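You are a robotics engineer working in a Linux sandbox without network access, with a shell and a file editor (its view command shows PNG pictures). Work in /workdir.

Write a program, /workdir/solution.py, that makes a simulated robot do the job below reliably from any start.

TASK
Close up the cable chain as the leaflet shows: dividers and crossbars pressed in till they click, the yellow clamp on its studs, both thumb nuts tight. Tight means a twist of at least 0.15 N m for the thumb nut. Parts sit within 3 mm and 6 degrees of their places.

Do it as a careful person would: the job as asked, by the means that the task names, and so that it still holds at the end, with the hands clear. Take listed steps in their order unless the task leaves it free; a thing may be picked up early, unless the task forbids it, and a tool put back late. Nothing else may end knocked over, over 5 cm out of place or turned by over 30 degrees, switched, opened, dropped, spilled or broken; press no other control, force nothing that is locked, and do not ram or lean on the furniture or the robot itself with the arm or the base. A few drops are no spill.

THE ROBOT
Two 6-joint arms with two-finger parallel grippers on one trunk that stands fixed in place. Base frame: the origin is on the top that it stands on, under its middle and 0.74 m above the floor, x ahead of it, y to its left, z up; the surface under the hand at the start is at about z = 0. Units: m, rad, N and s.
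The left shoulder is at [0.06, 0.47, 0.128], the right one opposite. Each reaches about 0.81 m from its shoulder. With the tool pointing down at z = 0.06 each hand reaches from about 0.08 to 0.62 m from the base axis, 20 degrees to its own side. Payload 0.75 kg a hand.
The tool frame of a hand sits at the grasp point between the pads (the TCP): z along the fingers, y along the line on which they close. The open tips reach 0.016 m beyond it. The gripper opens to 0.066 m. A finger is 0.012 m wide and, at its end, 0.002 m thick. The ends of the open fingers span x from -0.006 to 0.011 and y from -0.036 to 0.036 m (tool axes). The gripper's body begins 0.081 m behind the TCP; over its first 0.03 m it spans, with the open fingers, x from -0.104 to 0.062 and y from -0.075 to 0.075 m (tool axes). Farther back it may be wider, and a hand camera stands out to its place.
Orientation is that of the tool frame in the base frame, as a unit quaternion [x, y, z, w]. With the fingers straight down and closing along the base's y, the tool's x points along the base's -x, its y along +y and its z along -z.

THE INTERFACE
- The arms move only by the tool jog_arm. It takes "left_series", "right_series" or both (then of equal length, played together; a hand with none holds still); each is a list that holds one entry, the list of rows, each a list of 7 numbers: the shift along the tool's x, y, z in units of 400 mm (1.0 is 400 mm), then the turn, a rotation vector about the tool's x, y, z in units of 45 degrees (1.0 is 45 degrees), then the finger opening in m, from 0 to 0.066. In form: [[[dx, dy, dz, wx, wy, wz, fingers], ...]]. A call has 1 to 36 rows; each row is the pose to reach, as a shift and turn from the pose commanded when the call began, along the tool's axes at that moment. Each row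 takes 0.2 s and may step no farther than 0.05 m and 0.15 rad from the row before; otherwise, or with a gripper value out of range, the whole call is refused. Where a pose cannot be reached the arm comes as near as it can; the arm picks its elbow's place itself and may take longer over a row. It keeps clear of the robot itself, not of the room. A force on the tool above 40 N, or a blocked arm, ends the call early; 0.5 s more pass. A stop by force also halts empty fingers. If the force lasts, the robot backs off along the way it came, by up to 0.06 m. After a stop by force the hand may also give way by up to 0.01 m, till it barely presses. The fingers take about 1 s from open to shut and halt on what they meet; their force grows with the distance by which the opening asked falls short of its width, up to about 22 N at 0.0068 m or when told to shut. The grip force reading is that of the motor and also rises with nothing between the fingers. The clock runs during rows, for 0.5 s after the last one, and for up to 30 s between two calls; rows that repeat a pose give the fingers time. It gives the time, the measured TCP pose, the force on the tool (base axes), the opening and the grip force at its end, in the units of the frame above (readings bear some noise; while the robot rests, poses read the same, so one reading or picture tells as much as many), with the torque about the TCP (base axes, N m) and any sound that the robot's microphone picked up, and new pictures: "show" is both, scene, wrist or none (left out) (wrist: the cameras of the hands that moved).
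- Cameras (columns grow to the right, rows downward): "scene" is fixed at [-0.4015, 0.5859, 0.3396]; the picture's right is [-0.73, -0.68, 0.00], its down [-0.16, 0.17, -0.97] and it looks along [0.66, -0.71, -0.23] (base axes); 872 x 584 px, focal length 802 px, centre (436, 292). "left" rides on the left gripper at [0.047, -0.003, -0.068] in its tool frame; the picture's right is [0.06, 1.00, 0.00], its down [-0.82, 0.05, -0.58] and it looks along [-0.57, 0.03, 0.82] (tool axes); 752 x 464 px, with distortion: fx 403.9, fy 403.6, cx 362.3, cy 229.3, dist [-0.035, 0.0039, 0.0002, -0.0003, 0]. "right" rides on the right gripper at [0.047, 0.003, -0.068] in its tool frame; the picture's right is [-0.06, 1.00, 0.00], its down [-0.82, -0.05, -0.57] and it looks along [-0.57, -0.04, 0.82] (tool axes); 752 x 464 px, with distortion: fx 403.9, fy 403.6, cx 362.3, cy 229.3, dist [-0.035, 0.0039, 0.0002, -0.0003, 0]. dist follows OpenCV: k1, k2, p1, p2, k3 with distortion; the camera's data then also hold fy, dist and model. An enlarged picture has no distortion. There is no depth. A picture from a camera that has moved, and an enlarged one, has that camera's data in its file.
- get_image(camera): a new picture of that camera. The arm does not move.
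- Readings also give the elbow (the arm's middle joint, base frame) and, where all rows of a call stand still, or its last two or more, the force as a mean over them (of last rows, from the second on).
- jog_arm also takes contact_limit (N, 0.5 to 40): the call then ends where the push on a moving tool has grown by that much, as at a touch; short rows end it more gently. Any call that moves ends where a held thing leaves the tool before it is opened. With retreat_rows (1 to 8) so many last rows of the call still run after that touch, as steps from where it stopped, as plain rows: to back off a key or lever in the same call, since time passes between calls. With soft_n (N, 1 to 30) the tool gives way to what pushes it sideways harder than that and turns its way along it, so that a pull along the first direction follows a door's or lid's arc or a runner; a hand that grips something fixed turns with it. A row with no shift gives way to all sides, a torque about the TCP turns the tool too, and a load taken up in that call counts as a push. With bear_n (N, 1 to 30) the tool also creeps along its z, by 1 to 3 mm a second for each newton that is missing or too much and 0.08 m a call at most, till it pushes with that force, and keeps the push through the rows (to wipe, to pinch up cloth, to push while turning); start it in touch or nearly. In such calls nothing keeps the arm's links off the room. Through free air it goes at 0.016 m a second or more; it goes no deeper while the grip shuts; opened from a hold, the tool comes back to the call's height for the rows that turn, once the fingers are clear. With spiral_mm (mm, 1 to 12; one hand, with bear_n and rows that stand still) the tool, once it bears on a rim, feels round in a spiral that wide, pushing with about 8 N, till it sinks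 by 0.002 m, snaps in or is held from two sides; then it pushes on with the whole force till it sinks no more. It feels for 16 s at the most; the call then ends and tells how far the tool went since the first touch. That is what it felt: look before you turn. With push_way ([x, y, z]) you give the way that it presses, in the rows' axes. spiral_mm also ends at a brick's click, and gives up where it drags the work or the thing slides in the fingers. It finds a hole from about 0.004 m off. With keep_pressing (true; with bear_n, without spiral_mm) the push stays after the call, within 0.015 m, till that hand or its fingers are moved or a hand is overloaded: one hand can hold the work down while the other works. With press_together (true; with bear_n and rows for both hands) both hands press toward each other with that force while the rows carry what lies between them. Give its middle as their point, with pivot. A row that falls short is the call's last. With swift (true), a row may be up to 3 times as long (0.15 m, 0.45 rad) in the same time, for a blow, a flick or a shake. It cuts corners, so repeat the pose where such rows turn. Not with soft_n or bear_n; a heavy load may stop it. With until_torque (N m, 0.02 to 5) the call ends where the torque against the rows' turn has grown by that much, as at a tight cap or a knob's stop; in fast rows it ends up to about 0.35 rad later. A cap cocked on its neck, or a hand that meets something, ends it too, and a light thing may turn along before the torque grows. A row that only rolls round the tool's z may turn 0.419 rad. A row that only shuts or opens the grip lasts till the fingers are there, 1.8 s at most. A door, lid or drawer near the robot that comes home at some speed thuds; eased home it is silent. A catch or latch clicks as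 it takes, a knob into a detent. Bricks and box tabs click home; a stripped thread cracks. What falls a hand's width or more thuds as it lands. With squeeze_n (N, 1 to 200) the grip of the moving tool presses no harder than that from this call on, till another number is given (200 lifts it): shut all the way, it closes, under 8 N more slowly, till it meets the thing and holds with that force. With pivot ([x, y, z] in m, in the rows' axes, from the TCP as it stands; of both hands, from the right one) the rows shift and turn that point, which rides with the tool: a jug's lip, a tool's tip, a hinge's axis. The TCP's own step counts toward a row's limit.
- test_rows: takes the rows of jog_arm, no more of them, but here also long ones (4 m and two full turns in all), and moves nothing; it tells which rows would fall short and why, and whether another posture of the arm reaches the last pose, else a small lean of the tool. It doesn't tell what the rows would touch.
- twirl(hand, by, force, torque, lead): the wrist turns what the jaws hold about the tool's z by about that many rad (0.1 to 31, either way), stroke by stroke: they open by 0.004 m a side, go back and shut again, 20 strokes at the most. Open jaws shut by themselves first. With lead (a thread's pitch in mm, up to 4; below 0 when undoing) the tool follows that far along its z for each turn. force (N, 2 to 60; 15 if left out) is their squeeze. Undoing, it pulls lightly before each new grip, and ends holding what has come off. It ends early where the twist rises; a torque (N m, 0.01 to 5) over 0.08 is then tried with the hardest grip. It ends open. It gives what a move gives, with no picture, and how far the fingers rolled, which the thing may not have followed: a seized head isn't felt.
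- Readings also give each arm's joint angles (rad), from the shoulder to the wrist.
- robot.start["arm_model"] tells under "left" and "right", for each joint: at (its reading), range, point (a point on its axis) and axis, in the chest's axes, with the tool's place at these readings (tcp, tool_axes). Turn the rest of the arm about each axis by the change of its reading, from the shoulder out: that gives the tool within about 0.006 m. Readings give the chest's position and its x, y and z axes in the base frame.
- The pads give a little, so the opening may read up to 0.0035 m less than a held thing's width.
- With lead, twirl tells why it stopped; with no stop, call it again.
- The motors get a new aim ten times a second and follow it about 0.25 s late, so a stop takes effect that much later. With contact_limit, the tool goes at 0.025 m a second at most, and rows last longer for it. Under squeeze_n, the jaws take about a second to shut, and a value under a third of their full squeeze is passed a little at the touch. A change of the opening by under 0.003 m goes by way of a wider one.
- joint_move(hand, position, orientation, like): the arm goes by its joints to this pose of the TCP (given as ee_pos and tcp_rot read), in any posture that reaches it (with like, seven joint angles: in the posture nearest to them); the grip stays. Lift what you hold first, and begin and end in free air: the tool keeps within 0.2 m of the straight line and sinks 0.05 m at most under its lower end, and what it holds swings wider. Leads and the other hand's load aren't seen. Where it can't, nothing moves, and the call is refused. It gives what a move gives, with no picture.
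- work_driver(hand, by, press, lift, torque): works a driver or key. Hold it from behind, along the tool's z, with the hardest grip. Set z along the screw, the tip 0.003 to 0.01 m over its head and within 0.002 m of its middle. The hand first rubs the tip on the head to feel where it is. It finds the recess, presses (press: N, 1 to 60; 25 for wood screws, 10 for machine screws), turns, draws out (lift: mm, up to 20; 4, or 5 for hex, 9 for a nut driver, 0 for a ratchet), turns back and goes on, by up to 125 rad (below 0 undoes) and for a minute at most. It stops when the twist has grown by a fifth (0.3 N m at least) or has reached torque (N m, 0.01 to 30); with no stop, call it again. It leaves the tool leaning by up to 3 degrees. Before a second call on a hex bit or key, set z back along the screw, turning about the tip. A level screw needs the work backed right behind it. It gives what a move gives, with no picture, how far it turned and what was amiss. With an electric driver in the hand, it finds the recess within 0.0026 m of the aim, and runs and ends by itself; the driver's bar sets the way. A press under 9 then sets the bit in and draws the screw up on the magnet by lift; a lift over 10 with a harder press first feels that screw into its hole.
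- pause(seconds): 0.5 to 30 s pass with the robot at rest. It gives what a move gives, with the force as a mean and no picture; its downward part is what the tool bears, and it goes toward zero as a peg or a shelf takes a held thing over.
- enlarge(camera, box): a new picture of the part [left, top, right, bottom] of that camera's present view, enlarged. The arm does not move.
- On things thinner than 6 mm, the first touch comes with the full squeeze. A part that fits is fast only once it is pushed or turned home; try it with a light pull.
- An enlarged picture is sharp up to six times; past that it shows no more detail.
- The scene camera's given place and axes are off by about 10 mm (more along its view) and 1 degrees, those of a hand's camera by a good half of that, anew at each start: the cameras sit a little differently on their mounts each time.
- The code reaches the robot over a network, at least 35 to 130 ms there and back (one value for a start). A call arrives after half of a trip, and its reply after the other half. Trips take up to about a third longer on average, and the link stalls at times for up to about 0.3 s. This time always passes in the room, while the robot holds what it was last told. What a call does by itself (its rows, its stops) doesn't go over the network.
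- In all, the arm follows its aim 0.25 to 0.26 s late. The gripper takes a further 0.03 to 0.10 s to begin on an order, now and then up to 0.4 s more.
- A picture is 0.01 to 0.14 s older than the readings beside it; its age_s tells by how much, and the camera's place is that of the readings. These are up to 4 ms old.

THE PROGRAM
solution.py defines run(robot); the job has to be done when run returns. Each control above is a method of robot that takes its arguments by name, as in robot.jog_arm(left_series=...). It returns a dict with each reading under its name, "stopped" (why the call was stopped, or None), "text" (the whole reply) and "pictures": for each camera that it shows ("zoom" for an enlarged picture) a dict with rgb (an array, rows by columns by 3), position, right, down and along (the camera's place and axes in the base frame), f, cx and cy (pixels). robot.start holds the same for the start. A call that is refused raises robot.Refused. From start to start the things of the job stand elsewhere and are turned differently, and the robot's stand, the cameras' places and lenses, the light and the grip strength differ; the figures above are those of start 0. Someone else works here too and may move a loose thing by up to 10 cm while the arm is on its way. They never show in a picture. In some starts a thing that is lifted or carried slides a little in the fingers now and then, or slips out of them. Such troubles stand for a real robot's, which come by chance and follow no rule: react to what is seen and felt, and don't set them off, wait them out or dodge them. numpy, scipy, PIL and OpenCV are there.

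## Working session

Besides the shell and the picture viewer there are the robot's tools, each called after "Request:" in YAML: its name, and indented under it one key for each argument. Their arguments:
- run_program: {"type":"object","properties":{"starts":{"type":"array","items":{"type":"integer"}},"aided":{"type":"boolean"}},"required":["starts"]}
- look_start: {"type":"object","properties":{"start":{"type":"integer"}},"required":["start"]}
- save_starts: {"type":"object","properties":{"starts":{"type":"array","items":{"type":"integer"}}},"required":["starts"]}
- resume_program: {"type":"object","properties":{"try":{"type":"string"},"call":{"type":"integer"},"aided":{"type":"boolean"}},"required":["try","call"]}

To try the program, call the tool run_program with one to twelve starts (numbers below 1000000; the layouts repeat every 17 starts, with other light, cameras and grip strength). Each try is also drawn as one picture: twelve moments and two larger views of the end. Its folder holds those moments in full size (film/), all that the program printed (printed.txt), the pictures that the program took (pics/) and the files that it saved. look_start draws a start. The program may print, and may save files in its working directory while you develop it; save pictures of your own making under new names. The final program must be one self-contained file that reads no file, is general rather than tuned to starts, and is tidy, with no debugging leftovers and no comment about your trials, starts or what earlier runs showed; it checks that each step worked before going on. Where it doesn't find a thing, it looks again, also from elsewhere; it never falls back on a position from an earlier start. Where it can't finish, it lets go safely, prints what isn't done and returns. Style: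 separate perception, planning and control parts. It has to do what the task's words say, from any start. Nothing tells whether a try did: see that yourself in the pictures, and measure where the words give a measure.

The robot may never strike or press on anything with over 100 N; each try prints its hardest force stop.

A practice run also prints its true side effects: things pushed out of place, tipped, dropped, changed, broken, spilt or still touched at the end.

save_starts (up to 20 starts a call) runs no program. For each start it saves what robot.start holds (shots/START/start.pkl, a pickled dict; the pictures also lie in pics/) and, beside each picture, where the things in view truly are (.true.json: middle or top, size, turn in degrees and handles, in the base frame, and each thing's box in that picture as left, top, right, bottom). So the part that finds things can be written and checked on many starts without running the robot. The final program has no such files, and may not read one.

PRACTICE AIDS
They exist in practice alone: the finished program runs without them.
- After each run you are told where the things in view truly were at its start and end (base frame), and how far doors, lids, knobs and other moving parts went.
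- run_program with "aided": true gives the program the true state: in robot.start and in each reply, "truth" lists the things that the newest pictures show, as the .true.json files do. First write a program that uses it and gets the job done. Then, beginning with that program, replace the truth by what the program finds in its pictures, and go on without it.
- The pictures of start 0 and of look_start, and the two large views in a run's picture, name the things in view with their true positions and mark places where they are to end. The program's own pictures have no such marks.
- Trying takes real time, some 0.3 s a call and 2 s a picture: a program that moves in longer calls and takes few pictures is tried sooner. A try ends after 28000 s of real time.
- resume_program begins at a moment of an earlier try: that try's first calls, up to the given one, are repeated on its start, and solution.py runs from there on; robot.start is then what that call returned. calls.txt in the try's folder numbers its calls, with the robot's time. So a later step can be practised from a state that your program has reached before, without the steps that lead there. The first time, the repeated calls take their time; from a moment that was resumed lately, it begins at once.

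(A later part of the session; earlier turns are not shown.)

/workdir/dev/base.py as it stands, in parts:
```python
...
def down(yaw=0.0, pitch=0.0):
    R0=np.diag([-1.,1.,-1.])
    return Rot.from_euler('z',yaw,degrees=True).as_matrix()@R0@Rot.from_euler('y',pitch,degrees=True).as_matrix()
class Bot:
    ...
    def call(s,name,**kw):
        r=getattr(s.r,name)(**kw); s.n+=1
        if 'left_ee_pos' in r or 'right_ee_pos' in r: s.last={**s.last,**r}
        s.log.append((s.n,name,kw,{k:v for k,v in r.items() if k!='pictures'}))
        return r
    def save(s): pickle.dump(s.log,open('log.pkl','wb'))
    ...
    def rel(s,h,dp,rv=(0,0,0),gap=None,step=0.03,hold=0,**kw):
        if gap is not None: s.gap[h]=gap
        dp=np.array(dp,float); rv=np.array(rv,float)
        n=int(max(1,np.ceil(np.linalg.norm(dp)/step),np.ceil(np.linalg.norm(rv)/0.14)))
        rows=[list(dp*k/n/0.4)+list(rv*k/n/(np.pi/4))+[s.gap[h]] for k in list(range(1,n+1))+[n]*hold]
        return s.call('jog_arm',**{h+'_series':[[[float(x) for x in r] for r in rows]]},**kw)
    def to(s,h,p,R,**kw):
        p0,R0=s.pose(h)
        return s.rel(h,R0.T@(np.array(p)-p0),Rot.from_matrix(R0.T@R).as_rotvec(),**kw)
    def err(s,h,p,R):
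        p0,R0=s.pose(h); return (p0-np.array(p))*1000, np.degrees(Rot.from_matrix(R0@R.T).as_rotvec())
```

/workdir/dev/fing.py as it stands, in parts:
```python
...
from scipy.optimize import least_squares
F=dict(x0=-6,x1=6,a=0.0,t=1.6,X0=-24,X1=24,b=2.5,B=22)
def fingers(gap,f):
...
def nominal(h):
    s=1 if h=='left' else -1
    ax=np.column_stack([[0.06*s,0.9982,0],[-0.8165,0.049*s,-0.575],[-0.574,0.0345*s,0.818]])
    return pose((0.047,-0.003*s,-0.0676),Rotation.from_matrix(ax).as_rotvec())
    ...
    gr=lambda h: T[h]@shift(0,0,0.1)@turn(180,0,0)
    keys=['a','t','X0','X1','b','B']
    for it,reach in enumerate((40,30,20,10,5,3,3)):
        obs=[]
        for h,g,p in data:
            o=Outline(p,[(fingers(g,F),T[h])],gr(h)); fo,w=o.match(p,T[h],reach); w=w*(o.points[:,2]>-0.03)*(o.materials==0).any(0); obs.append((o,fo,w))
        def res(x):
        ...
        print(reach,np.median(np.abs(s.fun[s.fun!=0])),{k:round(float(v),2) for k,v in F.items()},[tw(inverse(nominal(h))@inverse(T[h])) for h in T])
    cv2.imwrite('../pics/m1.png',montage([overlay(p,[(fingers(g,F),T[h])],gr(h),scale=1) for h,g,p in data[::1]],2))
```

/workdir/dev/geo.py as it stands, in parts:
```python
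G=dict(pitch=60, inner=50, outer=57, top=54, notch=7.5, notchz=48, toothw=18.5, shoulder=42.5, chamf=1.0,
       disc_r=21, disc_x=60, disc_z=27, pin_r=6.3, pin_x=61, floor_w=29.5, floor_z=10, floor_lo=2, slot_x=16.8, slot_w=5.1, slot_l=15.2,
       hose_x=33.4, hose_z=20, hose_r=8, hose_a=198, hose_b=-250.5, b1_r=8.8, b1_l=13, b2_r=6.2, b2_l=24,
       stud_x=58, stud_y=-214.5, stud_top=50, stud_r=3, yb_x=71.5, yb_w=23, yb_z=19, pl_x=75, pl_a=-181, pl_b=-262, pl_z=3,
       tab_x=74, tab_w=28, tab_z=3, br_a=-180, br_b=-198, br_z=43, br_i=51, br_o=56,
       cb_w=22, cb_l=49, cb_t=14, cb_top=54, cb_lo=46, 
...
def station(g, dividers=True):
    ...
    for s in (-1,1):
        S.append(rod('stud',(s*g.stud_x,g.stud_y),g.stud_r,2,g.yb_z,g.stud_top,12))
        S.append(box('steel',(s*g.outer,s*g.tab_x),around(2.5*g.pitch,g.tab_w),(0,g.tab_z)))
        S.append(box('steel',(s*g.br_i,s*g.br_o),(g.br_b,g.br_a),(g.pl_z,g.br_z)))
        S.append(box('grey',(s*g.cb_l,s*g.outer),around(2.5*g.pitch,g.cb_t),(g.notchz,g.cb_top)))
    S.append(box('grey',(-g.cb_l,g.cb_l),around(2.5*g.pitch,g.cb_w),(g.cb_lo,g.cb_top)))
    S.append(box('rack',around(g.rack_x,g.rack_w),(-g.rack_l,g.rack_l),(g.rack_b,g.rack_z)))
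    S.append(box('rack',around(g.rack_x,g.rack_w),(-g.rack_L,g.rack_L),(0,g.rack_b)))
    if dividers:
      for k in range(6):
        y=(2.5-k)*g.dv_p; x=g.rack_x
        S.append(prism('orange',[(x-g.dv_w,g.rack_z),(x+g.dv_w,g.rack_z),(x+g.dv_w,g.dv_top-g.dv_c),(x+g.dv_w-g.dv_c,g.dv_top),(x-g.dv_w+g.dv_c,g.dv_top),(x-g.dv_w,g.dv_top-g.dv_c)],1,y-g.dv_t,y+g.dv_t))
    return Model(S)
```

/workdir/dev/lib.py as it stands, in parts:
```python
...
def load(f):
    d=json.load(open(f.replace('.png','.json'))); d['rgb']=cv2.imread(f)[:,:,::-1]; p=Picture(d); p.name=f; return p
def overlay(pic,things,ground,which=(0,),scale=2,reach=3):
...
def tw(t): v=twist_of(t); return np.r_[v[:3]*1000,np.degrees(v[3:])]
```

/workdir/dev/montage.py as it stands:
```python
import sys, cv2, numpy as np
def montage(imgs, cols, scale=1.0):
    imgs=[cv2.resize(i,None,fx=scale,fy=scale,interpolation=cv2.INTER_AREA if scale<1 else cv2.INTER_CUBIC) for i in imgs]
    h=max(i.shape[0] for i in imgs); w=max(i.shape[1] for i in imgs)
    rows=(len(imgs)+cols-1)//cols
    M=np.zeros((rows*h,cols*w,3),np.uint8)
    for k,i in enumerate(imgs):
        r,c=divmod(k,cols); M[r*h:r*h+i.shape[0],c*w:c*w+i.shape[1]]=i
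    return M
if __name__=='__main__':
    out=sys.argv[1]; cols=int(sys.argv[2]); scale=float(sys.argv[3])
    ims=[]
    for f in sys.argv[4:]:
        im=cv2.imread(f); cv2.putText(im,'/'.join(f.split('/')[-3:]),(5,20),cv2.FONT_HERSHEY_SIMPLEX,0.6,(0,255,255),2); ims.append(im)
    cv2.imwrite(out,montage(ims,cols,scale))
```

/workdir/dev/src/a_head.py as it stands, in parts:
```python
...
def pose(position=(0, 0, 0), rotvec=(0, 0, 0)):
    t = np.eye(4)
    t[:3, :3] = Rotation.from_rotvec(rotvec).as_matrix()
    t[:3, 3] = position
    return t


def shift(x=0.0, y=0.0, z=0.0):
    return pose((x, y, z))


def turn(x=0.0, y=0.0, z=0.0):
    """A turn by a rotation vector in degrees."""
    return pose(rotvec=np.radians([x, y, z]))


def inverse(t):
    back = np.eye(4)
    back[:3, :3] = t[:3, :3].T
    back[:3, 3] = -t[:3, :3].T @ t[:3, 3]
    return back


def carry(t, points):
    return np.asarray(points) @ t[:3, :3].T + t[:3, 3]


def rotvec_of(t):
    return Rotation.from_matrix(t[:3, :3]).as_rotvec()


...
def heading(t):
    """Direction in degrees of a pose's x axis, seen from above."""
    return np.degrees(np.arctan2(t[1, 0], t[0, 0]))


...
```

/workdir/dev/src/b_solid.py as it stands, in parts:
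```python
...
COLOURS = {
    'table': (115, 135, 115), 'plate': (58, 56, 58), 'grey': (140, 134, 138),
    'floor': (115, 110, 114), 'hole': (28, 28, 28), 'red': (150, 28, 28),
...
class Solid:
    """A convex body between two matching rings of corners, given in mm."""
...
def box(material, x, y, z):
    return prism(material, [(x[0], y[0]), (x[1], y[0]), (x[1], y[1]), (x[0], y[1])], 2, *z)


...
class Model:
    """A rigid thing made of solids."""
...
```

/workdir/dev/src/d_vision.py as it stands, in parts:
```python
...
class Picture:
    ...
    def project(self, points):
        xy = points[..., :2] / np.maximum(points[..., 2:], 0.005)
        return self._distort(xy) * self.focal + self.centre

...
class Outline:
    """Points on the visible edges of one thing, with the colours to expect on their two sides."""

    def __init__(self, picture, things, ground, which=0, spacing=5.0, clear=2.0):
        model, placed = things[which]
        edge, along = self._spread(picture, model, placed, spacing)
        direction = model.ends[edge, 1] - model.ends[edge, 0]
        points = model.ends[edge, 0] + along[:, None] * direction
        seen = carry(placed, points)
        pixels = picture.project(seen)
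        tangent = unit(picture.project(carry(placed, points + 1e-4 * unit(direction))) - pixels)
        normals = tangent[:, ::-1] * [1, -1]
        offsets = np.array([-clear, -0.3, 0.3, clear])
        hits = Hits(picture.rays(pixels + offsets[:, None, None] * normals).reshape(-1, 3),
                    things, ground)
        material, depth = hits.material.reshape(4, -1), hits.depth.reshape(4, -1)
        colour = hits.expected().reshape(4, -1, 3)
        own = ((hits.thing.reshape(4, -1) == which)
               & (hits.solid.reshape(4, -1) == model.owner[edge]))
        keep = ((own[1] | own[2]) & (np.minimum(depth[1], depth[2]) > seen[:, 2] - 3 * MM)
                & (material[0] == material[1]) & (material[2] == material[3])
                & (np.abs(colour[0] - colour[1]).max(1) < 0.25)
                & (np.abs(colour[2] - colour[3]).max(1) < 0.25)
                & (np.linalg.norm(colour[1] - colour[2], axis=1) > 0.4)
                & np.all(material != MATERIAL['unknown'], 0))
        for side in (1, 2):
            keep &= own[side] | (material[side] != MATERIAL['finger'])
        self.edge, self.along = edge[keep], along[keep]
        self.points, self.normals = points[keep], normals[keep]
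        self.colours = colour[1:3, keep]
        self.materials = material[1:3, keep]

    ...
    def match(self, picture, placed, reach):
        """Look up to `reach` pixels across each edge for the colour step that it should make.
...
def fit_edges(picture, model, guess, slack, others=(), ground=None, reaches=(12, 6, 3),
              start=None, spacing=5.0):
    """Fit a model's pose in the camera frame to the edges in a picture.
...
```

View /workdir/pics/m1.png

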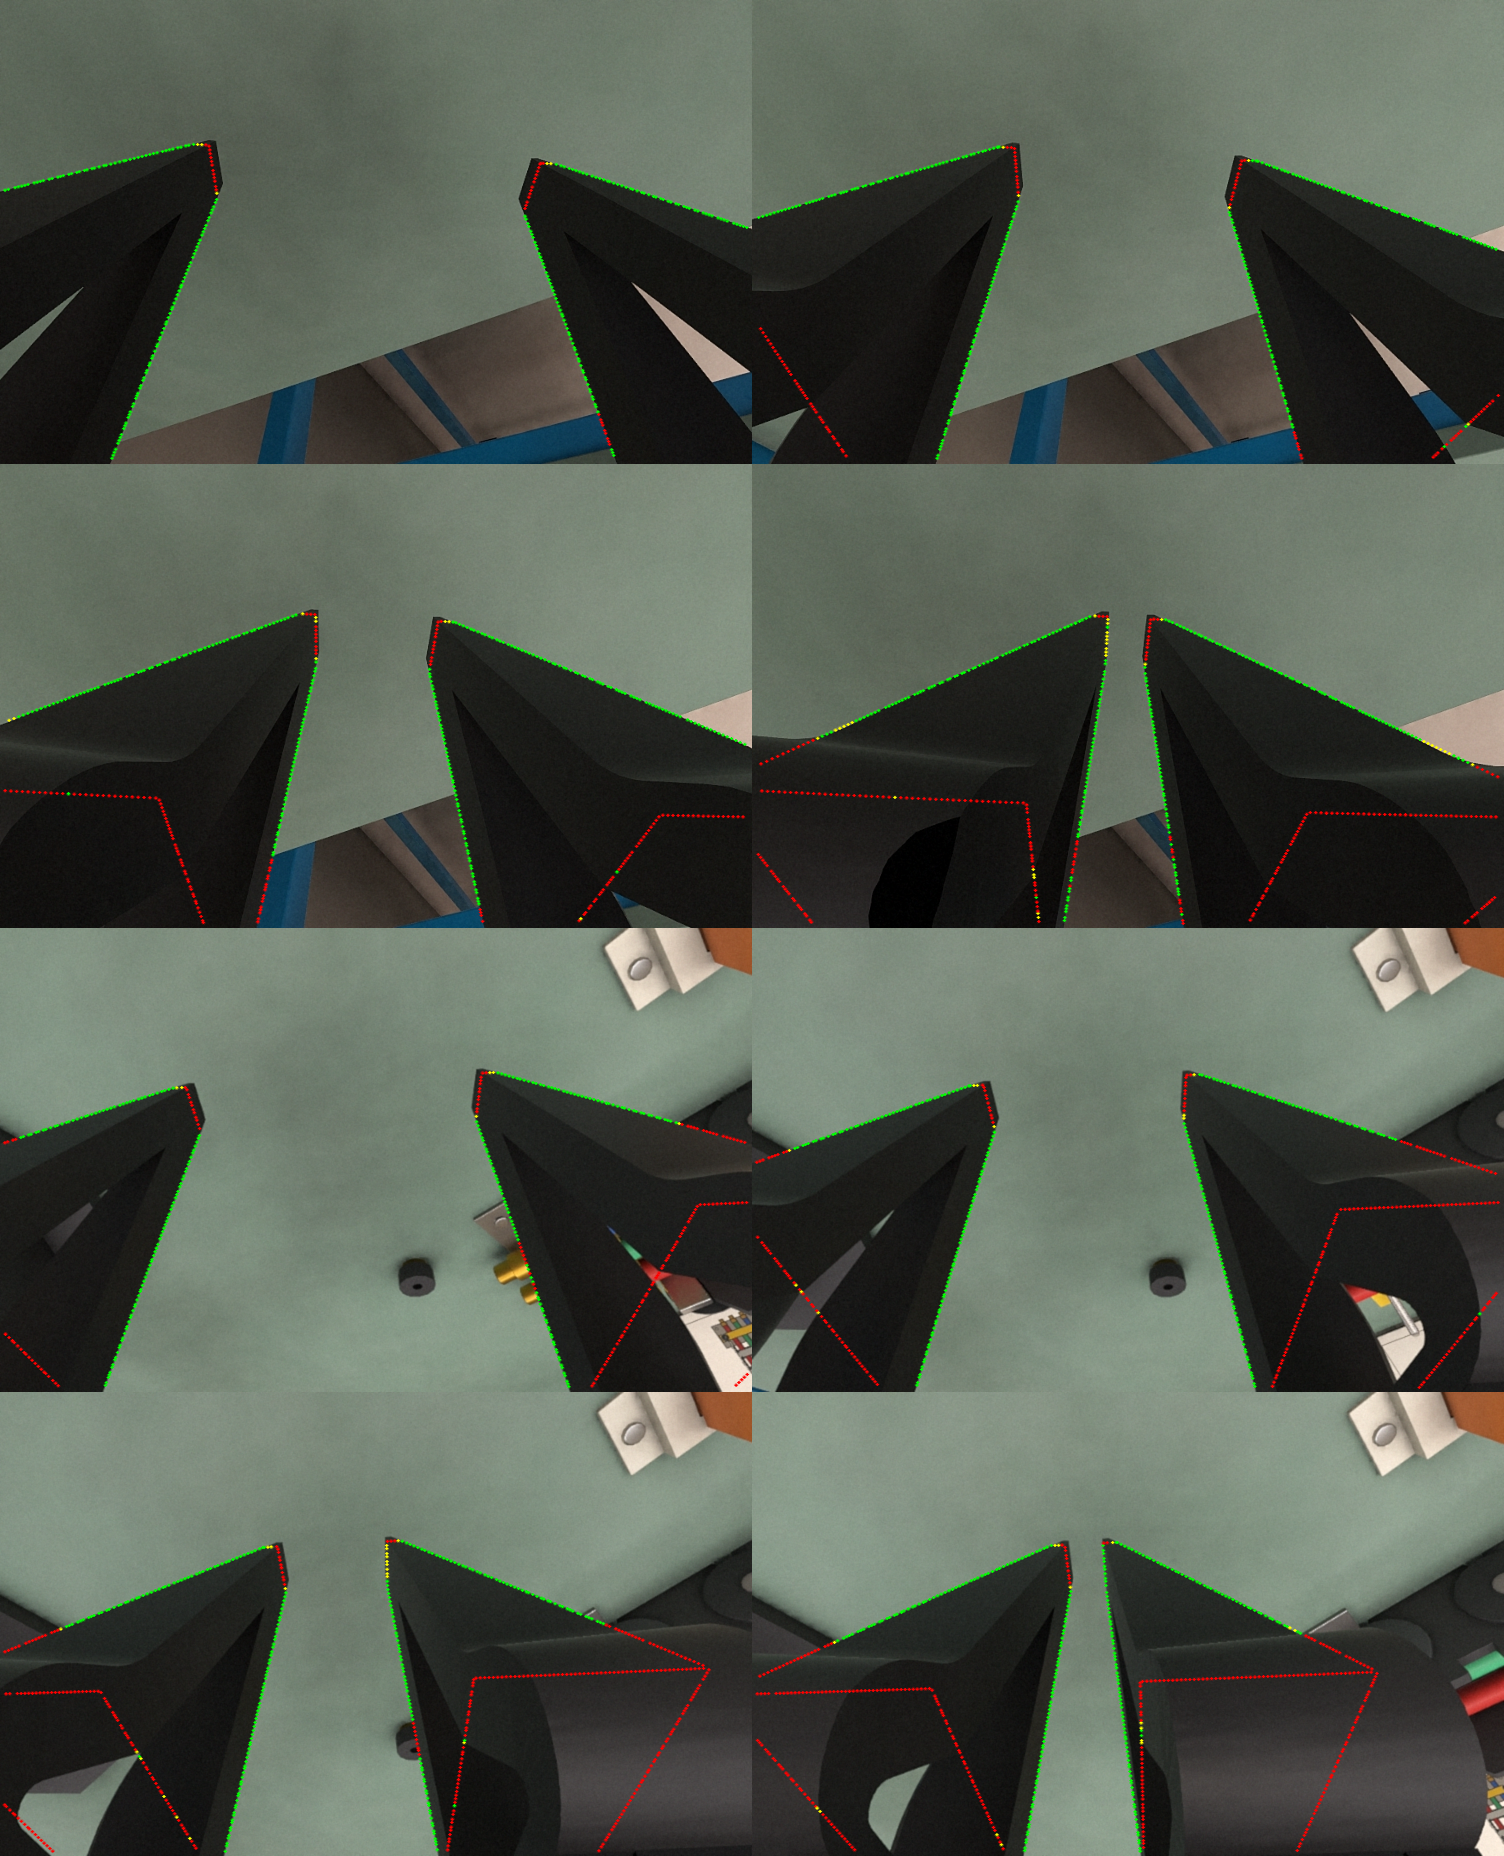

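```bash
cd /workdir/dev; python3 - <<'EOF'
import re
s=open('fing.py').read()
s=s.replace("F=dict(x0=-6,x1=6,a=0.0,t=1.6,X0=-24,X1=24,b=2.5,B=22)","F=dict(w=5.5,a=0.0,t=1.5,X0=-26,X1=17,b=6,B=28)")
s=s.replace("    S=[]\n","    S=[]; f=dict(f,x0=-f['w'],x1=f['w'])\n").replace("keys=['a','t','X0','X1','b','B']","keys=['w','a','X0','X1','b','B']")
s=s.replace("(40,30,20,10,5,3,3)","(40,30,20,10,10,10,5,5,3,3)").replace("data[::1]],2))","data[::2]],2))").replace("spacing=5","spacing=2").replace("gr(h)); fo,w=o.match(p,T[h],reach); w=w*","gr(h),spacing=2); fo,w=o.match(p,T[h],reach); w=w*np.where(o.points[:,2]>0.0159,3,1)*")
open('fing.py','w').write(s)
EOF
python3 fing.py
```

```text
40 0.5851510232092578 {'w': 6.4, 'a': 0.12, 't': 1.5, 'X0': -88.03, 'X1': -15.67, 'b': 10.77, 'B': 25.37} [array([-4.5 , 46.99, 29.37, 33.38,  1.13,  0.93]), array([ 7.09, 53.52, 23.2 , 33.63, -0.21, -0.81])]
30 0.47332989497831335 {'w': 5.08, 'a': 0.06, 't': 1.5, 'X0': -43.29, 'X1': 0.6, 'b': 6.01, 'B': 25.84} [array([-4.22, 26.05, 15.1 , 15.89,  0.98,  0.77]), array([ 9.16, 30.68,  6.17, 15.79, -1.33, -1.21])]
20 0.15069675809967276 {'w': 5.04, 'a': -0.02, 't': 1.5, 'X0': -25.85, 'X1': 16.29, 'b': 5.88, 'B': 26.59} [array([-2.59,  2.72,  8.67, -0.2 ,  0.07,  0.14]), array([ 6.13,  4.56, -1.33, -0.44,  0.17, -0.44])]
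10 0.15437475558963332 {'w': 5.06, 'a': -0.02, 't': 1.5, 'X0': -25.35, 'X1': 16.01, 'b': 5.68, 'B': 27.01} [array([-2.76,  2.84,  8.76, -0.11,  0.18,  0.15]), array([ 6.27,  4.68, -1.21, -0.34,  0.1 , -0.45])]
10 0.14782430254730206 {'w': 5.06, 'a': -0.02, 't': 1.5, 'X0': -25.35, 'X1': 16.01, 'b': 5.68, 'B': 27.0} [array([-2.76,  2.84,  8.77, -0.1 ,  0.18,  0.15]), array([ 6.28,  4.68, -1.21, -0.34,  0.09, -0.45])]
10 0.14891394600338848 {'w': 5.06, 'a': -0.02, 't': 1.5, 'X0': -25.33, 'X1': 16.03, 'b': 5.68, 'B': 27.0} [array([-2.75,  2.82,  8.76, -0.12,  0.18,  0.15]), array([ 6.28,  4.65, -1.22, -0.36,  0.09, -0.45])]
5 0.13824368611483012 {'w': 5.06, 'a': -0.02, 't': 1.5, 'X0': -25.3, 'X1': 15.95, 'b': 5.65, 'B': 27.07} [array([-2.8 ,  2.88,  8.77, -0.08,  0.21,  0.15]), array([ 6.28,  4.71, -1.2 , -0.33,  0.09, -0.45])]
5 0.1396458426149058 {'w': 5.06, 'a': -0.02, 't': 1.5, 'X0': -25.3, 'X1': 15.94, 'b': 5.65, 'B': 27.07} [array([-2.81,  2.89,  8.77, -0.07,  0.21,  0.15]), array([ 6.29,  4.73, -1.2 , -0.32,  0.09, -0.45])]
3 0.13371463575840462 {'w': 5.06, 'a': -0.02, 't': 1.5, 'X0': -25.42, 'X1': 15.83, 'b': 5.66, 'B': 27.09} [array([-2.83,  3.03,  8.79,  0.02,  0.22,  0.15]), array([ 6.3 ,  4.86, -1.17, -0.24,  0.08, -0.45])]
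3 0.13241376083423334 {'w': 5.06, 'a': -0.02, 't': 1.5, 'X0': -25.43, 'X1': 15.82, 'b': 5.66, 'B': 27.09} [array([-2.82,  3.04,  8.8 ,  0.03,  0.22,  0.15]), array([ 6.3 ,  4.88, -1.17, -0.23,  0.08, -0.45])]
```

```bash
cd /workdir/dev; cat > t2.py <<'EOF'
from lib import *
from fing import nominal
def fingers(gap):
    S=[]; h=gap/2
    for s in (-1,1):
        tip=np.array([(-5.05,h,16),(5.05,h,16),(5.05,h+1.5,16),(-5.05,h+1.5,16)])*[1,s,1]
        root=np.array([(-25.4,h+5.66,-40),(15.8,h+5.66,-40),(15.8,h+27.1,-40),(-25.4,h+27.1,-40)])*[1,s,1]
        S.append(Solid('finger',tip,root))
    return Model(S)
if __name__=='__main__':
  out=[]
  M=fingers(66)
  for s in range(17):
    for h in ('left','right'):
        p=load(f'../shots/{s}/pics/000_{h}.png'); g=inverse(nominal(h))
        best=None
        for d in [(0,0,0),(6,0,0),(-6,0,0),(0,6,0),(0,-6,0),(0,0,8),(0,0,-8)]:
            r=fit_edges(p,M,g,[.008]*3+[.003]*3,ground=g@shift(0,0,.2)@turn(180,0,0),reaches=(30,12,5,3),start=shift(*np.array(d)*MM)@g,spacing=3)
            if best is None or r.count>best.count: best=r
        v=tw(inverse(g)@best.placed); out.append(v); print(s,h,round(best.support,2),best.count,v)
  print(np.mean(out,0),np.std(out,0))
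EOF
python3 t2.py
```

```text
0 left 0.59 352 [-1.71 -3.19  5.85 -0.01 -0.27  0.19]
0 right 0.68 356 [ 8.93  3.3   0.1  -0.18  0.51 -0.49]
1 left 0.23 145 [ 5.48 -4.89  5.99  0.03 -0.19 -0.2 ]
1 right 0.76 328 [ 8.98  0.33 -4.99 -0.14  0.32 -0.39]
2 left 0.55 331 [ 2.32  0.29  5.65  0.22 -0.6   0.15]
2 right 0.5 334 [-3.53 -0.46 10.07 -0.03 -0.15  0.57]
3 left 0.56 266 [ 4.75 -0.33 -0.54  0.2   0.17  0.15]
3 right 0.49 274 [-1.8  -2.32  4.99 -0.43 -0.16 -0.13]
4 left 0.77 313 [ 7.67  2.11 -5.42  0.25 -0.07 -0.01]
4 right 0.48 279 [ 4.05 -6.17  3.93 -0.21  0.19  0.41]
5 left 0.52 278 [ 2.42 -3.74  2.83  0.25  0.06 -0.05]
5 right 0.57 278 [ 7.37 -3.4   0.1   0.03  0.11  0.38]
6 left 0.65 276 [ 1.32 -0.24 -3.53  0.15 -0.23 -0.24]
6 right 0.6 280 [ 1.22  8.02 -0.57 -0.2  -0.07 -0.32]
7 left 0.68 276 [ 6.63  1.08 -5.24  0.49 -0.03  0.24]
7 right 0.27 160 [9.52 0.38 3.7  0.31 0.31 0.04]
8 left 0.57 307 [-0.47  3.18  4.58  0.61  0.01 -0.34]
8 right 0.58 261 [ 1.04 -2.88 -1.83 -0.35  0.09  0.07]
9 left 0.54 301 [ 3.39 -9.01  3.25 -0.13  0.3   0.14]
9 right 0.55 242 [ 4.14  1.24 -3.01  0.29 -0.07 -0.17]
10 left 0.69 293 [12.93 -5.84 -5.31 -0.06  0.12  0.21]
10 right 0.72 348 [ 4.56  3.55 -0.22 -0.   -0.38 -0.15]
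11 left 0.61 345 [-4.99 -3.24  6.08  0.03 -0.33  0.11]
11 right 0.5 295 [ 1.96 -1.9   4.82 -0.11  0.17 -0.3 ]
12 left 0.61 292 [ 5.17  2.84 -0.43 -0.01 -0.61  0.37]
12 right 0.48 326 [-4.12  0.22 12.93 -0.03 -0.33 -0.27]
13 left 0.57 343 [ -1.56 -10.95   7.11  -0.06  -0.27   0.27]
13 right 0.66 319 [ 0.93  0.36  0.22 -0.78 -0.06  0.07]
14 left 0.58 302 [ 1.41  5.15  3.05  0.06 -0.14 -0.09]
14 right 0.62 278 [ 2.32  0.51 -2.15 -0.1   0.01  0.11]
15 left 0.53 251 [-1.43  3.29  0.39 -0.05 -0.01  0.18]
15 right 0.42 264 [ 7.1   2.31  6.47 -0.31  0.21 -0.42]
16 left 0.9 314 [ 11.82  -6.32 -13.77   0.4    0.21  -0.07]
16 right 0.71 341 [  6.38 -11.56  -1.03   0.05   0.49   0.23]
[ 3.36 -1.13  1.3   0.01 -0.02  0.01] [4.41 4.37 5.15 0.26 0.27 0.26]
```

```bash
cd /workdir/dev; python3 - <<'EOF'
s=open('src/b_solid.py').read()
s=s.replace("'grey': (140, 134, 138),","'grey': (160, 154, 158),").replace("'table': (115, 135, 115),","'table': (115, 135, 115), 'shade': (52, 60, 52),")
open('src/b_solid.py','w').write(s)
s=open('geo.py').read()
s=s.replace("    if dividers:","    S.append(box('shade',(-g.inner,g.inner),(g.pl_a,165),(-1,0.05)))\n    if dividers:")
s+='''
def fingers(gap):
    S=[]; h=gap/2
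    for s in (-1,1):
        tip=np.array([(-2.55,h,16),(7.55,h,16),(7.55,h+1.5,16),(-2.55,h+1.5,16)])*[1,s,1]
        root=np.array([(-22.9,h+5.66,-40),(18.3,h+5.66,-40),(18.3,h+27.1,-40),(-22.9,h+27.1,-40)])*[1,s,1]
        S.append(Solid('finger',tip,root))
        S.append(box('unknown',(-30,22),(s*(h+5),s*(h+60)),(-47,-37)))
    return Model(S)
def nominal(h):
    s=1 if h=='left' else -1
    ax=np.column_stack([[0.06*s,0.9982,0],[-0.8165,0.049*s,-0.575],[-0.574,0.0345*s,0.818]])
    return pose((0.047,-0.003*s,-0.0676),Rotation.from_matrix(ax).as_rotvec())
def mount(p,h,gap=66):
    g=inverse(nominal(h)); best=None; M=fingers(gap)
    for d in [(0,0,0),(6,0,0),(-6,0,0),(0,6,0),(0,-6,0),(0,0,8),(0,0,-8)]:
        r=fit_edges(p,M,g,[.008]*3+[.003]*3,ground=g@shift(0,0,.2)@turn(180,0,0),reaches=(30,12,5,3),start=shift(*np.array(d)*MM)@g,spacing=3)
        if best is None or r.count>best.count: best=r
    return best.placed
'''
open('geo.py','w').write(s)
EOF
cat > t3.py <<'EOF'
from lib import *
M=station(G); F=fingers(66)
T={'left':mount(load('../runs/007_start4/pics/007_left.png'),'left'),'right':mount(load('../runs/007_start4/pics/008_right.png'),'right')}
W=shift(0.355,0.025,0); out=[]
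for f in sorted(glob.glob('../runs/00[45]_start4/pics/*left.png')+glob.glob('../runs/00[45]_start4/pics/*right.png')):
    h='left' if 'left' in f else 'right'
    p=load(f); tool=p.stated@inverse(nominal(h)); g=T[h]@inverse(tool)@W
    best=None
    for a in [(0,0),(4,0),(-4,0),(0,4),(0,-4)]:
        r=fit_edges(p,M,g,[.03]*3+[.1]*3,others=[(F,T[h])],reaches=(30,16,8,4),start=turn(*a,0)@g,spacing=8)
        if best is None or r.support>best.support: best=r
        if r.support>0.45: break
    r=best; true=W@inverse(r.placed)@T[h]
    print(f[8:],round(r.support,2),r.count,a,'tool',tool[:3,3]*1000,round(heading(tool)),'dp',(true[:3,3]-tool[:3,3])*1000,'dr',np.degrees(rotvec_of(true@inverse(tool))))
    out.append((f,h,r.placed,r.support))
pickle.dump((T,out),open('ba0.pkl','wb'))
EOF
time python3 t3.py
```

```text
004_start4/pics/000_left.png 0.77 503 (0, 0) tool [336.46 112.23 232.12] 180 dp [-0.2  -1.13  0.17] dr [-0.89 -0.2  -3.44]
004_start4/pics/000_right.png 0.66 415 (0, 0) tool [ 308.62 -171.27  232.51] -180 dp [ 8.07 -0.64  0.72] dr [-1.35 -1.45  3.14]
004_start4/pics/003_left.png 0.49 398 (0, 0) tool [299.06 109.47 198.22] -180 dp [-4.33 -1.81 -0.45] dr [-0.66 -1.34 -3.33]
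004_start4/pics/006_left.png 0.33 289 (0, -4) tool [299.98 108.58  99.01] 180 dp [-3.84 -0.66  2.76] dr [-1.09 -1.48 -3.51]
004_start4/pics/008_left.png 0.52 368 (0, 0) tool [351.01 130.48  87.46] -90 dp [-0.95 -2.43 -0.39] dr [ 0.07 -0.08 -3.16]
004_start4/pics/011_left.png 0.53 461 (0, 0) tool [352.34  48.26  91.93] -90 dp [-1.04 -0.3   0.93] dr [-1.22 -0.58 -3.3 ]
004_start4/pics/013_left.png 0.54 453 (0, 0) tool [351.76  53.53  84.02] -60 dp [-0.9  -0.57  0.79] dr [-0.97 -0.67 -3.25]
004_start4/pics/015_left.png 0.52 446 (0, 0) tool [353.08  54.55  83.64] -59 dp [-1.16 -0.68  0.23] dr [-0.99 -0.64 -3.26]
004_start4/pics/018_left.png 0.41 289 (0, -4) tool [189.64  89.17  80.35] -180 dp [-2.7  -0.3  -2.35] dr [-1.02 -1.39 -3.37]
004_start4/pics/020_left.png 0.57 13 (0, 4) tool [300.86 351.24  80.39] -180 dp [-1.28 -5.76  5.51] dr [ 1.61 -0.95 -2.89]
004_start4/pics/023_left.png 0.57 168 (0, 0) tool [298.51 349.09 253.94] 180 dp [ 3.23  0.9  -7.  ] dr [-1.61 -0.32 -3.39]
004_start4/pics/025_right.png 0.57 369 (0, 0) tool [ 299.2  -198.63  199.52] 180 dp [9.52 0.1  5.81] dr [-1.92 -0.53  3.37]
004_start4/pics/028_right.png 0.33 199 (0, -4) tool [ 298.93 -198.91   98.75] -180 dp [2.31 2.34 4.9 ] dr [-2.57 -2.34  4.65]
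004_start4/pics/030_right.png 0.58 464 (0, 0) tool [ 350.04 -218.51   89.13] -90 dp [ 3.13 -1.37  1.38] dr [-1.99 -1.91  4.34]
004_start4/pics/033_right.png 0.44 101 (0, -4) tool [ 289.57 -292.61   49.35] 180 dp [ 2.   -1.93  5.94] dr [-1.58 -0.83  5.07]
004_start4/pics/035_right.png 0.7 293 (0, 0) tool [ 349.16 -219.39  150.44] 180 dp [ 5.22 -0.55  3.28] dr [-1.97 -1.1   3.84]
004_start4/pics/038_right.png 0.6 360 (0, 0) tool [399.96 -58.36 118.75] 180 dp [-1.45  1.51  2.05] dr [-1.72 -3.83  3.16]
005_start4/pics/000_left.png 0.77 503 (0, 0) tool [336.46 112.23 232.12] 180 dp [-0.2  -1.13  0.17] dr [-0.89 -0.2  -3.44]
005_start4/pics/000_right.png 0.66 415 (0, 0) tool [ 308.62 -171.27  232.51] -180 dp [ 8.07 -0.64  0.72] dr [-1.35 -1.45  3.14]
005_start4/pics/003_left.png 0.73 510 (0, 0) tool [350.67 110.51 149.64] 180 dp [ 0.1  -1.99  1.42] dr [-0.71  0.07 -3.3 ]
005_start4/pics/006_left.png 0.56 321 (0, 0) tool [365.47 110.42  78.38] -180 dp [-1.34 -0.92  0.71] dr [-0.83 -0.92 -3.34]
005_start4/pics/009_left.png 0.49 352 (0, 0) tool [350.24 124.37  80.15] -90 dp [-0.37 -1.6  -0.98] dr [ 0.12 -0.16 -3.14]
005_start4/pics/014_left.png 0.63 454 (0, 0) tool [350.1   80.1  151.52] -90 dp [-0.76 -2.53  0.12] dr [-0.28 -0.5  -3.32]
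005_start4/pics/016_left.png 0.71 525 (0, 0) tool [350.31  77.84 149.6 ] 180 dp [-0.36 -1.23  0.31] dr [-0.81 -0.16 -3.36]
005_start4/pics/019_left.png 0.61 586 (0, 0) tool [350.38  80.35 100.38] 89 dp [-1.01 -0.2   0.98] dr [-0.62 -0.33 -3.3 ]
005_start4/pics/021_left.png 0.58 421 (0, 0) tool [351.89  79.92 141.96] 135 dp [-2.35 -0.25 -1.01] dr [-1.06 -0.89 -3.45]
005_start4/pics/024_left.png 0.32 176 (0, -4) tool [300.31 118.91  73.09] -180 dp [-2.82 -0.47 -1.3 ] dr [ 1.07 -1.18 -3.54]
005_start4/pics/027_left.png 0.46 345 (0, 0) tool [249.92  48.78 200.83] 180 dp [-5.82 -0.19 -0.38] dr [-0.98 -1.39 -3.53]
005_start4/pics/029_left.png 0.39 280 (0, -4) tool [200.43  90.35  74.16] -180 dp [-2.77 -0.83 -2.33] dr [-0.66 -1.42 -3.33]
005_start4/pics/033_left.png 0.62 317 (0, 0) tool [205.21 101.01  90.85] 100 dp [-1.73 -0.57 -1.44] dr [-0.85 -0.39 -3.32]
005_start4/pics/037_left.png 0.59 161 (0, 0) tool [300.74 351.01 249.55] -180 dp [ 2.6   0.58 -5.99] dr [-1.67 -0.44 -3.62]
005_start4/pics/039_right.png 0.56 381 (0, 0) tool [ 300.   -198.41  199.75] -180 dp [10.32  0.04  6.19] dr [-1.95 -0.2   3.35]
005_start4/pics/042_right.png 0.31 185 (0, -4) tool [ 288.24 -200.58   77.01] 180 dp [1.92 6.24 7.16] dr [-2.88 -2.26  4.71]
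005_start4/pics/045_right.png 0.56 417 (0, 0) tool [ 349.6  -249.5    89.32] -90 dp [ 2.34 -1.59  1.28] dr [-1.81 -1.76  4.45]
005_start4/pics/048_right.png 0.53 321 (0, 0) tool [ 348.53 -199.98  119.54] -135 dp [3.18 0.5  1.57] dr [-2.01 -2.1   4.18]
005_start4/pics/050_right.png 0.57 223 (0, 0) tool [ 349.45 -178.43  119.36] 135 dp [2.56 2.78 1.02] dr [-2.71 -2.71  4.06]
005_start4/pics/053_right.png 0.51 247 (0, 0) tool [ 348.69 -159.16   99.64] 90 dp [2.9  2.43 2.08] dr [-2.36 -2.28  4.11]
005_start4/pics/055_right.png 0.72 398 (0, 0) tool [ 348.27 -159.37  199.3 ] -180 dp [ 2.84  0.79 -0.16] dr [-1.76 -2.5   3.3 ]
005_start4/pics/058_right.png 0.47 388 (0, 0) tool [278.16 -48.34 251.21] -180 dp [-2.12  1.9   0.96] dr [-1.22 -3.97  2.36]
real	0m12.175s
user	0m13.376s
sys	0m0.213s
```

```bash
cd /workdir/dev; cat > ba.py <<'EOF'
from lib import *
T,out=pickle.load(open('ba0.pkl','rb')); F=fingers(66)
views=[[load(f),[(F,T[h])],P] for f,h,P,s in out if s>0.3 and '/000_' not in f and '020_left' not in f]
M=station(G)
# zooms of hand cameras share the pose of the picture before
zs={'007':'006_left','010':'009_left','011':'009_left','025':'024_left','031':'029_left','034':'033_left','043':'042_right'}
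for z,n in zs.items():
    v=[v for v in views if '005_start4/pics/'+n in v[0].name][0]
    p=load(f'../runs/005_start4/pics/{z}_zoom.png'); views.append([p,v[1],v[2]])
for f,c in [(f'../runs/006_start10/pics/00{k}_zoom.png',(0.315,-0.069,0)) for k in (3,4,5,6)]+[(f'../runs/003_start4/pics/00{k}_zoom.png',(0.355,0.028,-0.012)) for k in (5,6)]+[(f'../runs/006_start15/pics/00{k}_zoom.png',(0.405,0.025,0)) for k in (4,5,6,7)]:
    p=load(f); g=inverse(p.stated)@shift(*c); best=None
    for a in [(0,0),(.8,0),(-.8,0),(0,.8),(0,-.8),(.8,.8),(-.8,.8),(.8,-.8),(-.8,-.8)]:
        r=fit_edges(p,M,g,[.03]*3+[.03]*3,reaches=(30,16,8,4),start=turn(*a,0)@g,spacing=10)
        if best is None or r.support>best.support: best=r
    print(f,best.support)
    if best.support>0.2: views.append([p,[],best.placed])
keys=[k for k in G if k not in ('pitch','dv_p','floor_lo','rack_b','dv_top')]
for it,reach in enumerate((8,6,5,4,3,3,3)):
    M=station(G); dM={}
    for k in keys:
        dM[k]=(station(dict(G,**{k:G[k]+0.01})).ends-M.ends)/0.01
    A=np.eye(len(keys))*2; b=np.zeros(len(keys)); sup=[]
    for v in views:
        p,oth,P=v
        r=fit_edges(p,M,P,[.03]*3+[.1]*3,others=oth,reaches=(reach,),spacing=5); v[2]=P=r.placed; sup.append(r.support)
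        o=Outline(p,[(M,P),*oth],P,spacing=4); fo,w=o.match(p,P,reach)
        seen=carry(P,o.points); e=((p.project(seen)-fo)*o.normals).sum(1)
        across=o.normals*p.focal/seen[:,2:]; pull=np.c_[across,-(across*seen[:,:2]).sum(1)/seen[:,2]]@P[:3,:3]
        Jp=np.c_[pull,np.cross(o.points,pull)]
        Jg=np.stack([((dM[k][o.edge,0]*(1-o.along[:,None])+dM[k][o.edge,1]*o.along[:,None])*pull).sum(1) for k in keys],1)
        w=w/(1+(e/(reach*0.4))**2)**2
        Hpp=Jp.T@(Jp*w[:,None])+np.eye(6); Hpg=Jp.T@(Jg*w[:,None]); K=np.linalg.solve(Hpp,Hpg).T
        A+=Jg.T@(Jg*w[:,None])-K@Hpg; b+=Jg.T@(w*e)-K@(Jp.T@(w*e))
    d=-np.linalg.solve(A,b)*1.3
    for k,x in zip(keys,d): G[k]=round(float(G[k]+x),3)
    print(it,np.mean(sup).round(3))
sd=np.sqrt(np.diag(np.linalg.inv(A)))
print(', '.join(f'{k}={G[k]:.2f}({s:.2f})' for k,s in zip(keys,sd)))
print(np.array(sup))
pickle.dump((G,[(v[0].name,v[1],v[2]) for v in views]),open('ba1.pkl','wb'))
M=station(G)
sel=[v for v in views if any(n in v[0].name for n in ('004_start4/pics/006_left','004_start4/pics/011_left','004_start4/pics/028_right','025_zoom','043_zoom','5_start4/pics/029_left'))]
cv2.imwrite('../pics/m1.png',montage([overlay(p,[(M,P),*oth],P,scale=1) for p,oth,P in sel],2))
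EOF
time python3 ba.py
```

```text
../runs/006_start10/pics/003_zoom.png 0.5220713073005093
../runs/006_start10/pics/004_zoom.png 0.3902439024390244
../runs/006_start10/pics/005_zoom.png 0.39106145251396646
../runs/006_start10/pics/006_zoom.png 0.4657534246575342
../runs/003_start4/pics/005_zoom.png 0.38095238095238093
../runs/003_start4/pics/006_zoom.png 0.25028968713789107
../runs/006_start15/pics/004_zoom.png 0.43790849673202614
../runs/006_start15/pics/005_zoom.png 0.2698924731182796
../runs/006_start15/pics/006_zoom.png 0.2328042328042328
../runs/006_start15/pics/007_zoom.png 0.47299077733860345
0 0.473
1 0.725
2 0.769
3 0.777
4 0.782
5 0.787
6 0.786
inner=49.98(0.01), outer=56.92(0.01), top=53.91(0.02), notch=7.45(0.01), notchz=45.95(0.02), toothw=19.50(0.02), shoulder=39.64(0.04), chamf=1.01(0.02), disc_r=20.97(0.02), disc_x=58.80(0.01), disc_z=24.96(0.02), pin_r=5.95(0.01), pin_x=60.07(0.02), floor_w=29.97(0.01), floor_z=7.83(0.02), slot_x=17.02(0.01), slot_w=5.12(0.01), slot_l=15.01(0.03), hose_x=34.01(0.01), hose_z=16.04(0.02), hose_r=7.99(0.00), hose_a=199.98(0.04), hose_b=-249.94(0.03), b1_r=8.80(0.01), b1_l=12.11(0.03), b2_r=6.30(0.01), b2_l=23.68(0.03), stud_x=57.98(0.02), stud_y=-214.98(0.02), stud_top=47.64(0.08), stud_r=2.96(0.01), yb_x=71.92(0.02), yb_w=23.74(0.02), yb_z=15.52(0.02), pl_x=74.87(0.03), pl_a=-181.16(0.03), pl_b=-262.26(0.05), pl_z=2.87(0.03), tab_x=74.44(0.04), tab_w=29.14(0.13), tab_z=4.39(0.06), br_a=-181.26(0.04), br_b=-199.88(0.03), br_z=39.65(0.03), br_i=50.32(0.02), br_o=56.55(0.03), cb_w=21.80(0.02), cb_l=48.85(0.03), cb_t=14.20(0.07), cb_top=53.51(0.02), cb_lo=46.56(0.03), rack_x=-149.96(0.02), rack_w=33.87(0.02), rack_l=124.91(0.05), rack_z=10.92(0.02), rack_L=138.93(0.04), dv_w=12.86(0.01), dv_t=1.97(0.01), dv_c=2.98(0.03)
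[0.77 0.77 0.88 0.84 0.84 0.85 0.75 0.73 0.77 0.73 0.81 0.64 0.86 0.82 0.91 0.92 0.86 0.86 0.91 0.82 0.87 0.67 0.81 0.73 0.82 0.74 0.76 0.65 0.78 0.83 0.87 0.81 0.89 0.79 0.75 0.89 0.65 0.58 0.61 0.81 0.63 0.82 0.82
 0.82 0.71 0.8  0.76 0.78 0.78 0.72 0.77]
real	1m24.650s
user	2m6.898s
sys	0m4.541s
```

View /workdir/pics/m1.png

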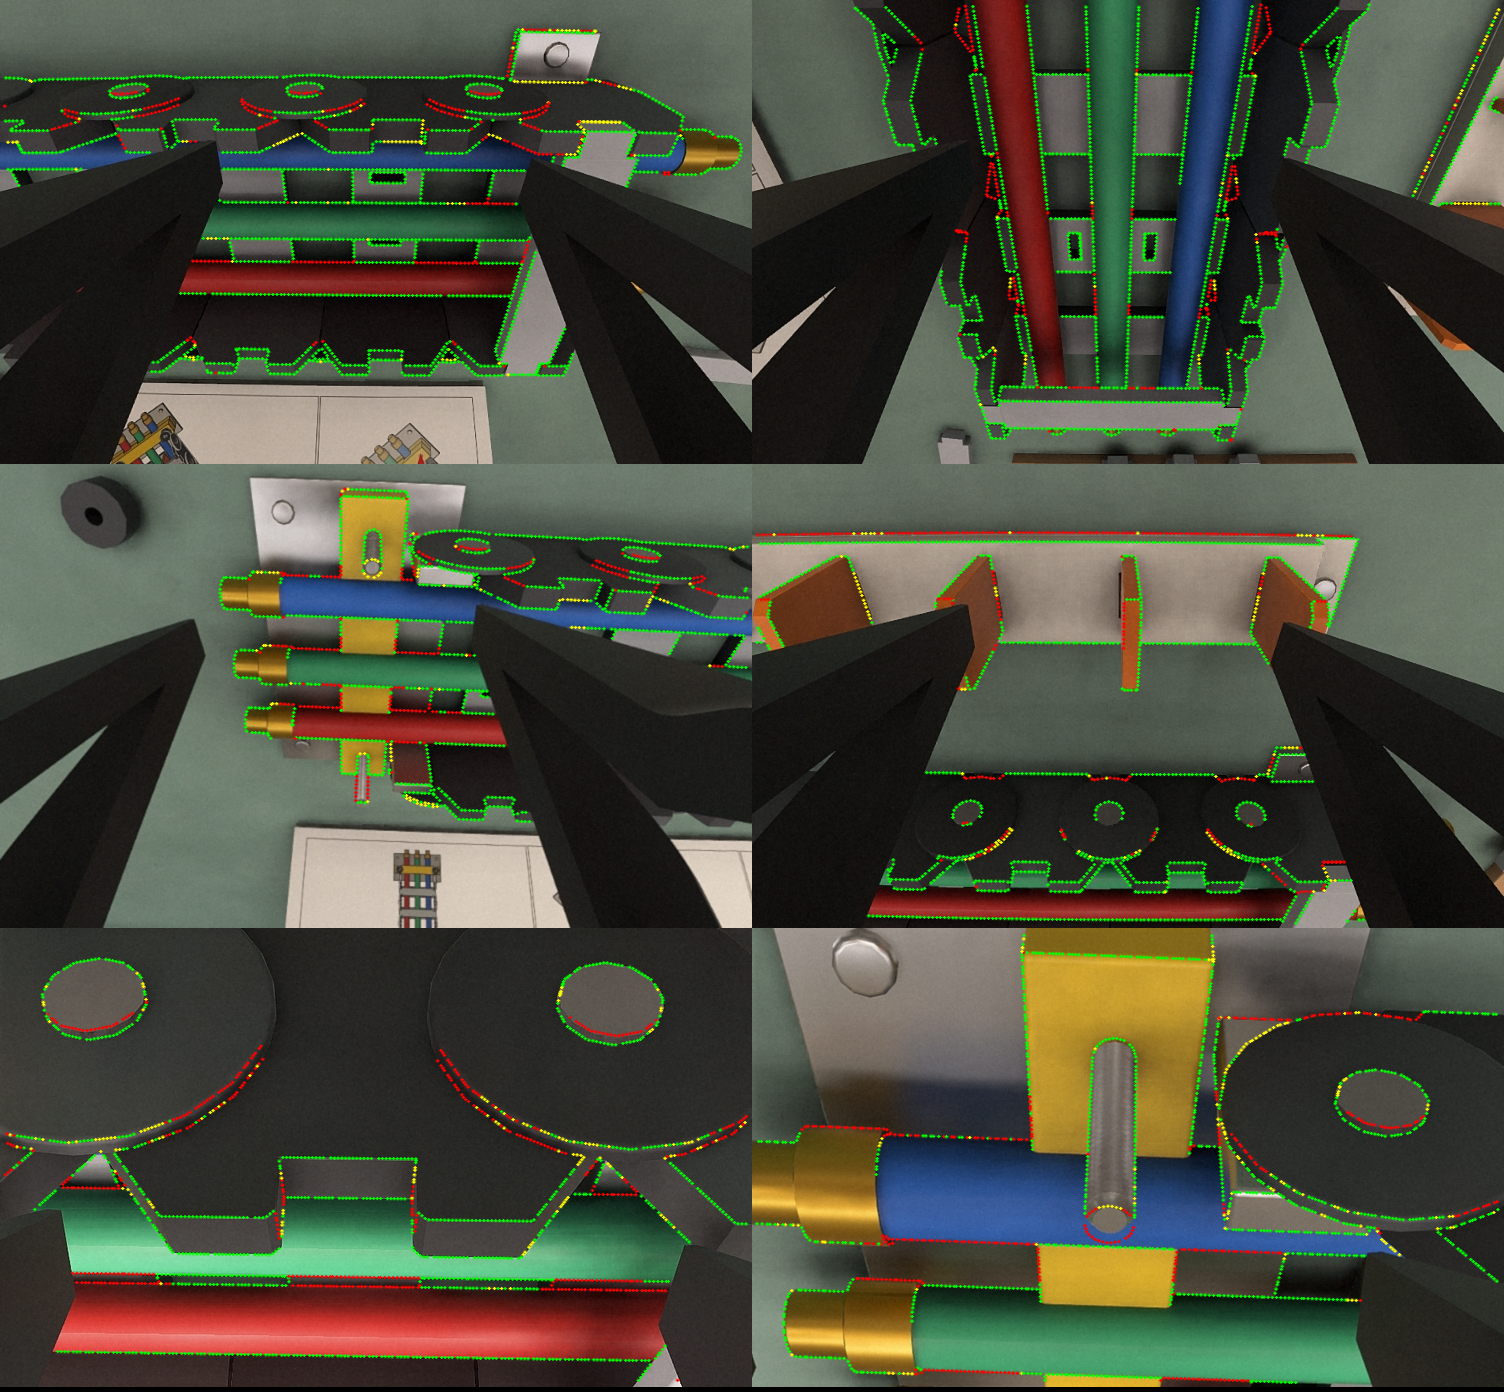

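```bash
cd /workdir; cat dev/base.py > solution.py; cat >> solution.py <<'EOF'
def run(robot):
    b=Bot(robot)
    b.to('right',[0.3,-0.42,0.25],down(0))
    h='left'; P=[0.35,0.06,0.09]; R=down(90)
    b.to(h,P,R); b.to(h,P,R,show='wrist')
    def step(tag,d,**kw):
        r=b.rel(h,R.T@np.array(d)/1000,**kw); e=b.err(h,P,R)
        print(tag,d,e[0],e[1].round(2),r[h+'_wrist_force'],r[h+'_joint angles'],r['time_s'])
    for ax in range(3):
        for k,s in enumerate([1.5]*4+[-1.5]*8+[1.5]*4):
            d=[0,0,0]; d[ax]=s; step('s',d,show='wrist' if k in (3,11) else 'none')
    def dither(d,amp,n=10,**kw):
        rows=[]
        for k in range(n):
            a=amp*(1-k/n)*(-1)**k
            v=R.T@(np.array(d)+a*np.array([1,0.3,1]))/1000
            rows.append(list(v/0.4)+[0,0,0,0.066])
        rows.append(list(R.T@np.array(d)/1000/0.4)+[0,0,0,0.066])
        r=b.call('jog_arm',left_series=[[[float(x) for x in r] for r in rows]],**kw); e=b.err(h,P,R)
        print('dither',d,amp,e[0],e[1].round(2),r[h+'_wrist_force'],r[h+'_joint angles'],r['time_s'])
    for d in ([0,0,0],[1,0,0],[1,0,0],[-1,0,0],[0,1,0],[0,-1,0],[0,0,1]): dither(d,8,show='wrist')
    for k in range(3):
        r=b.call('pause',seconds=2); print('pause',b.err(h,P,R))
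    b.save()
EOF
```

```text
(no output)
```

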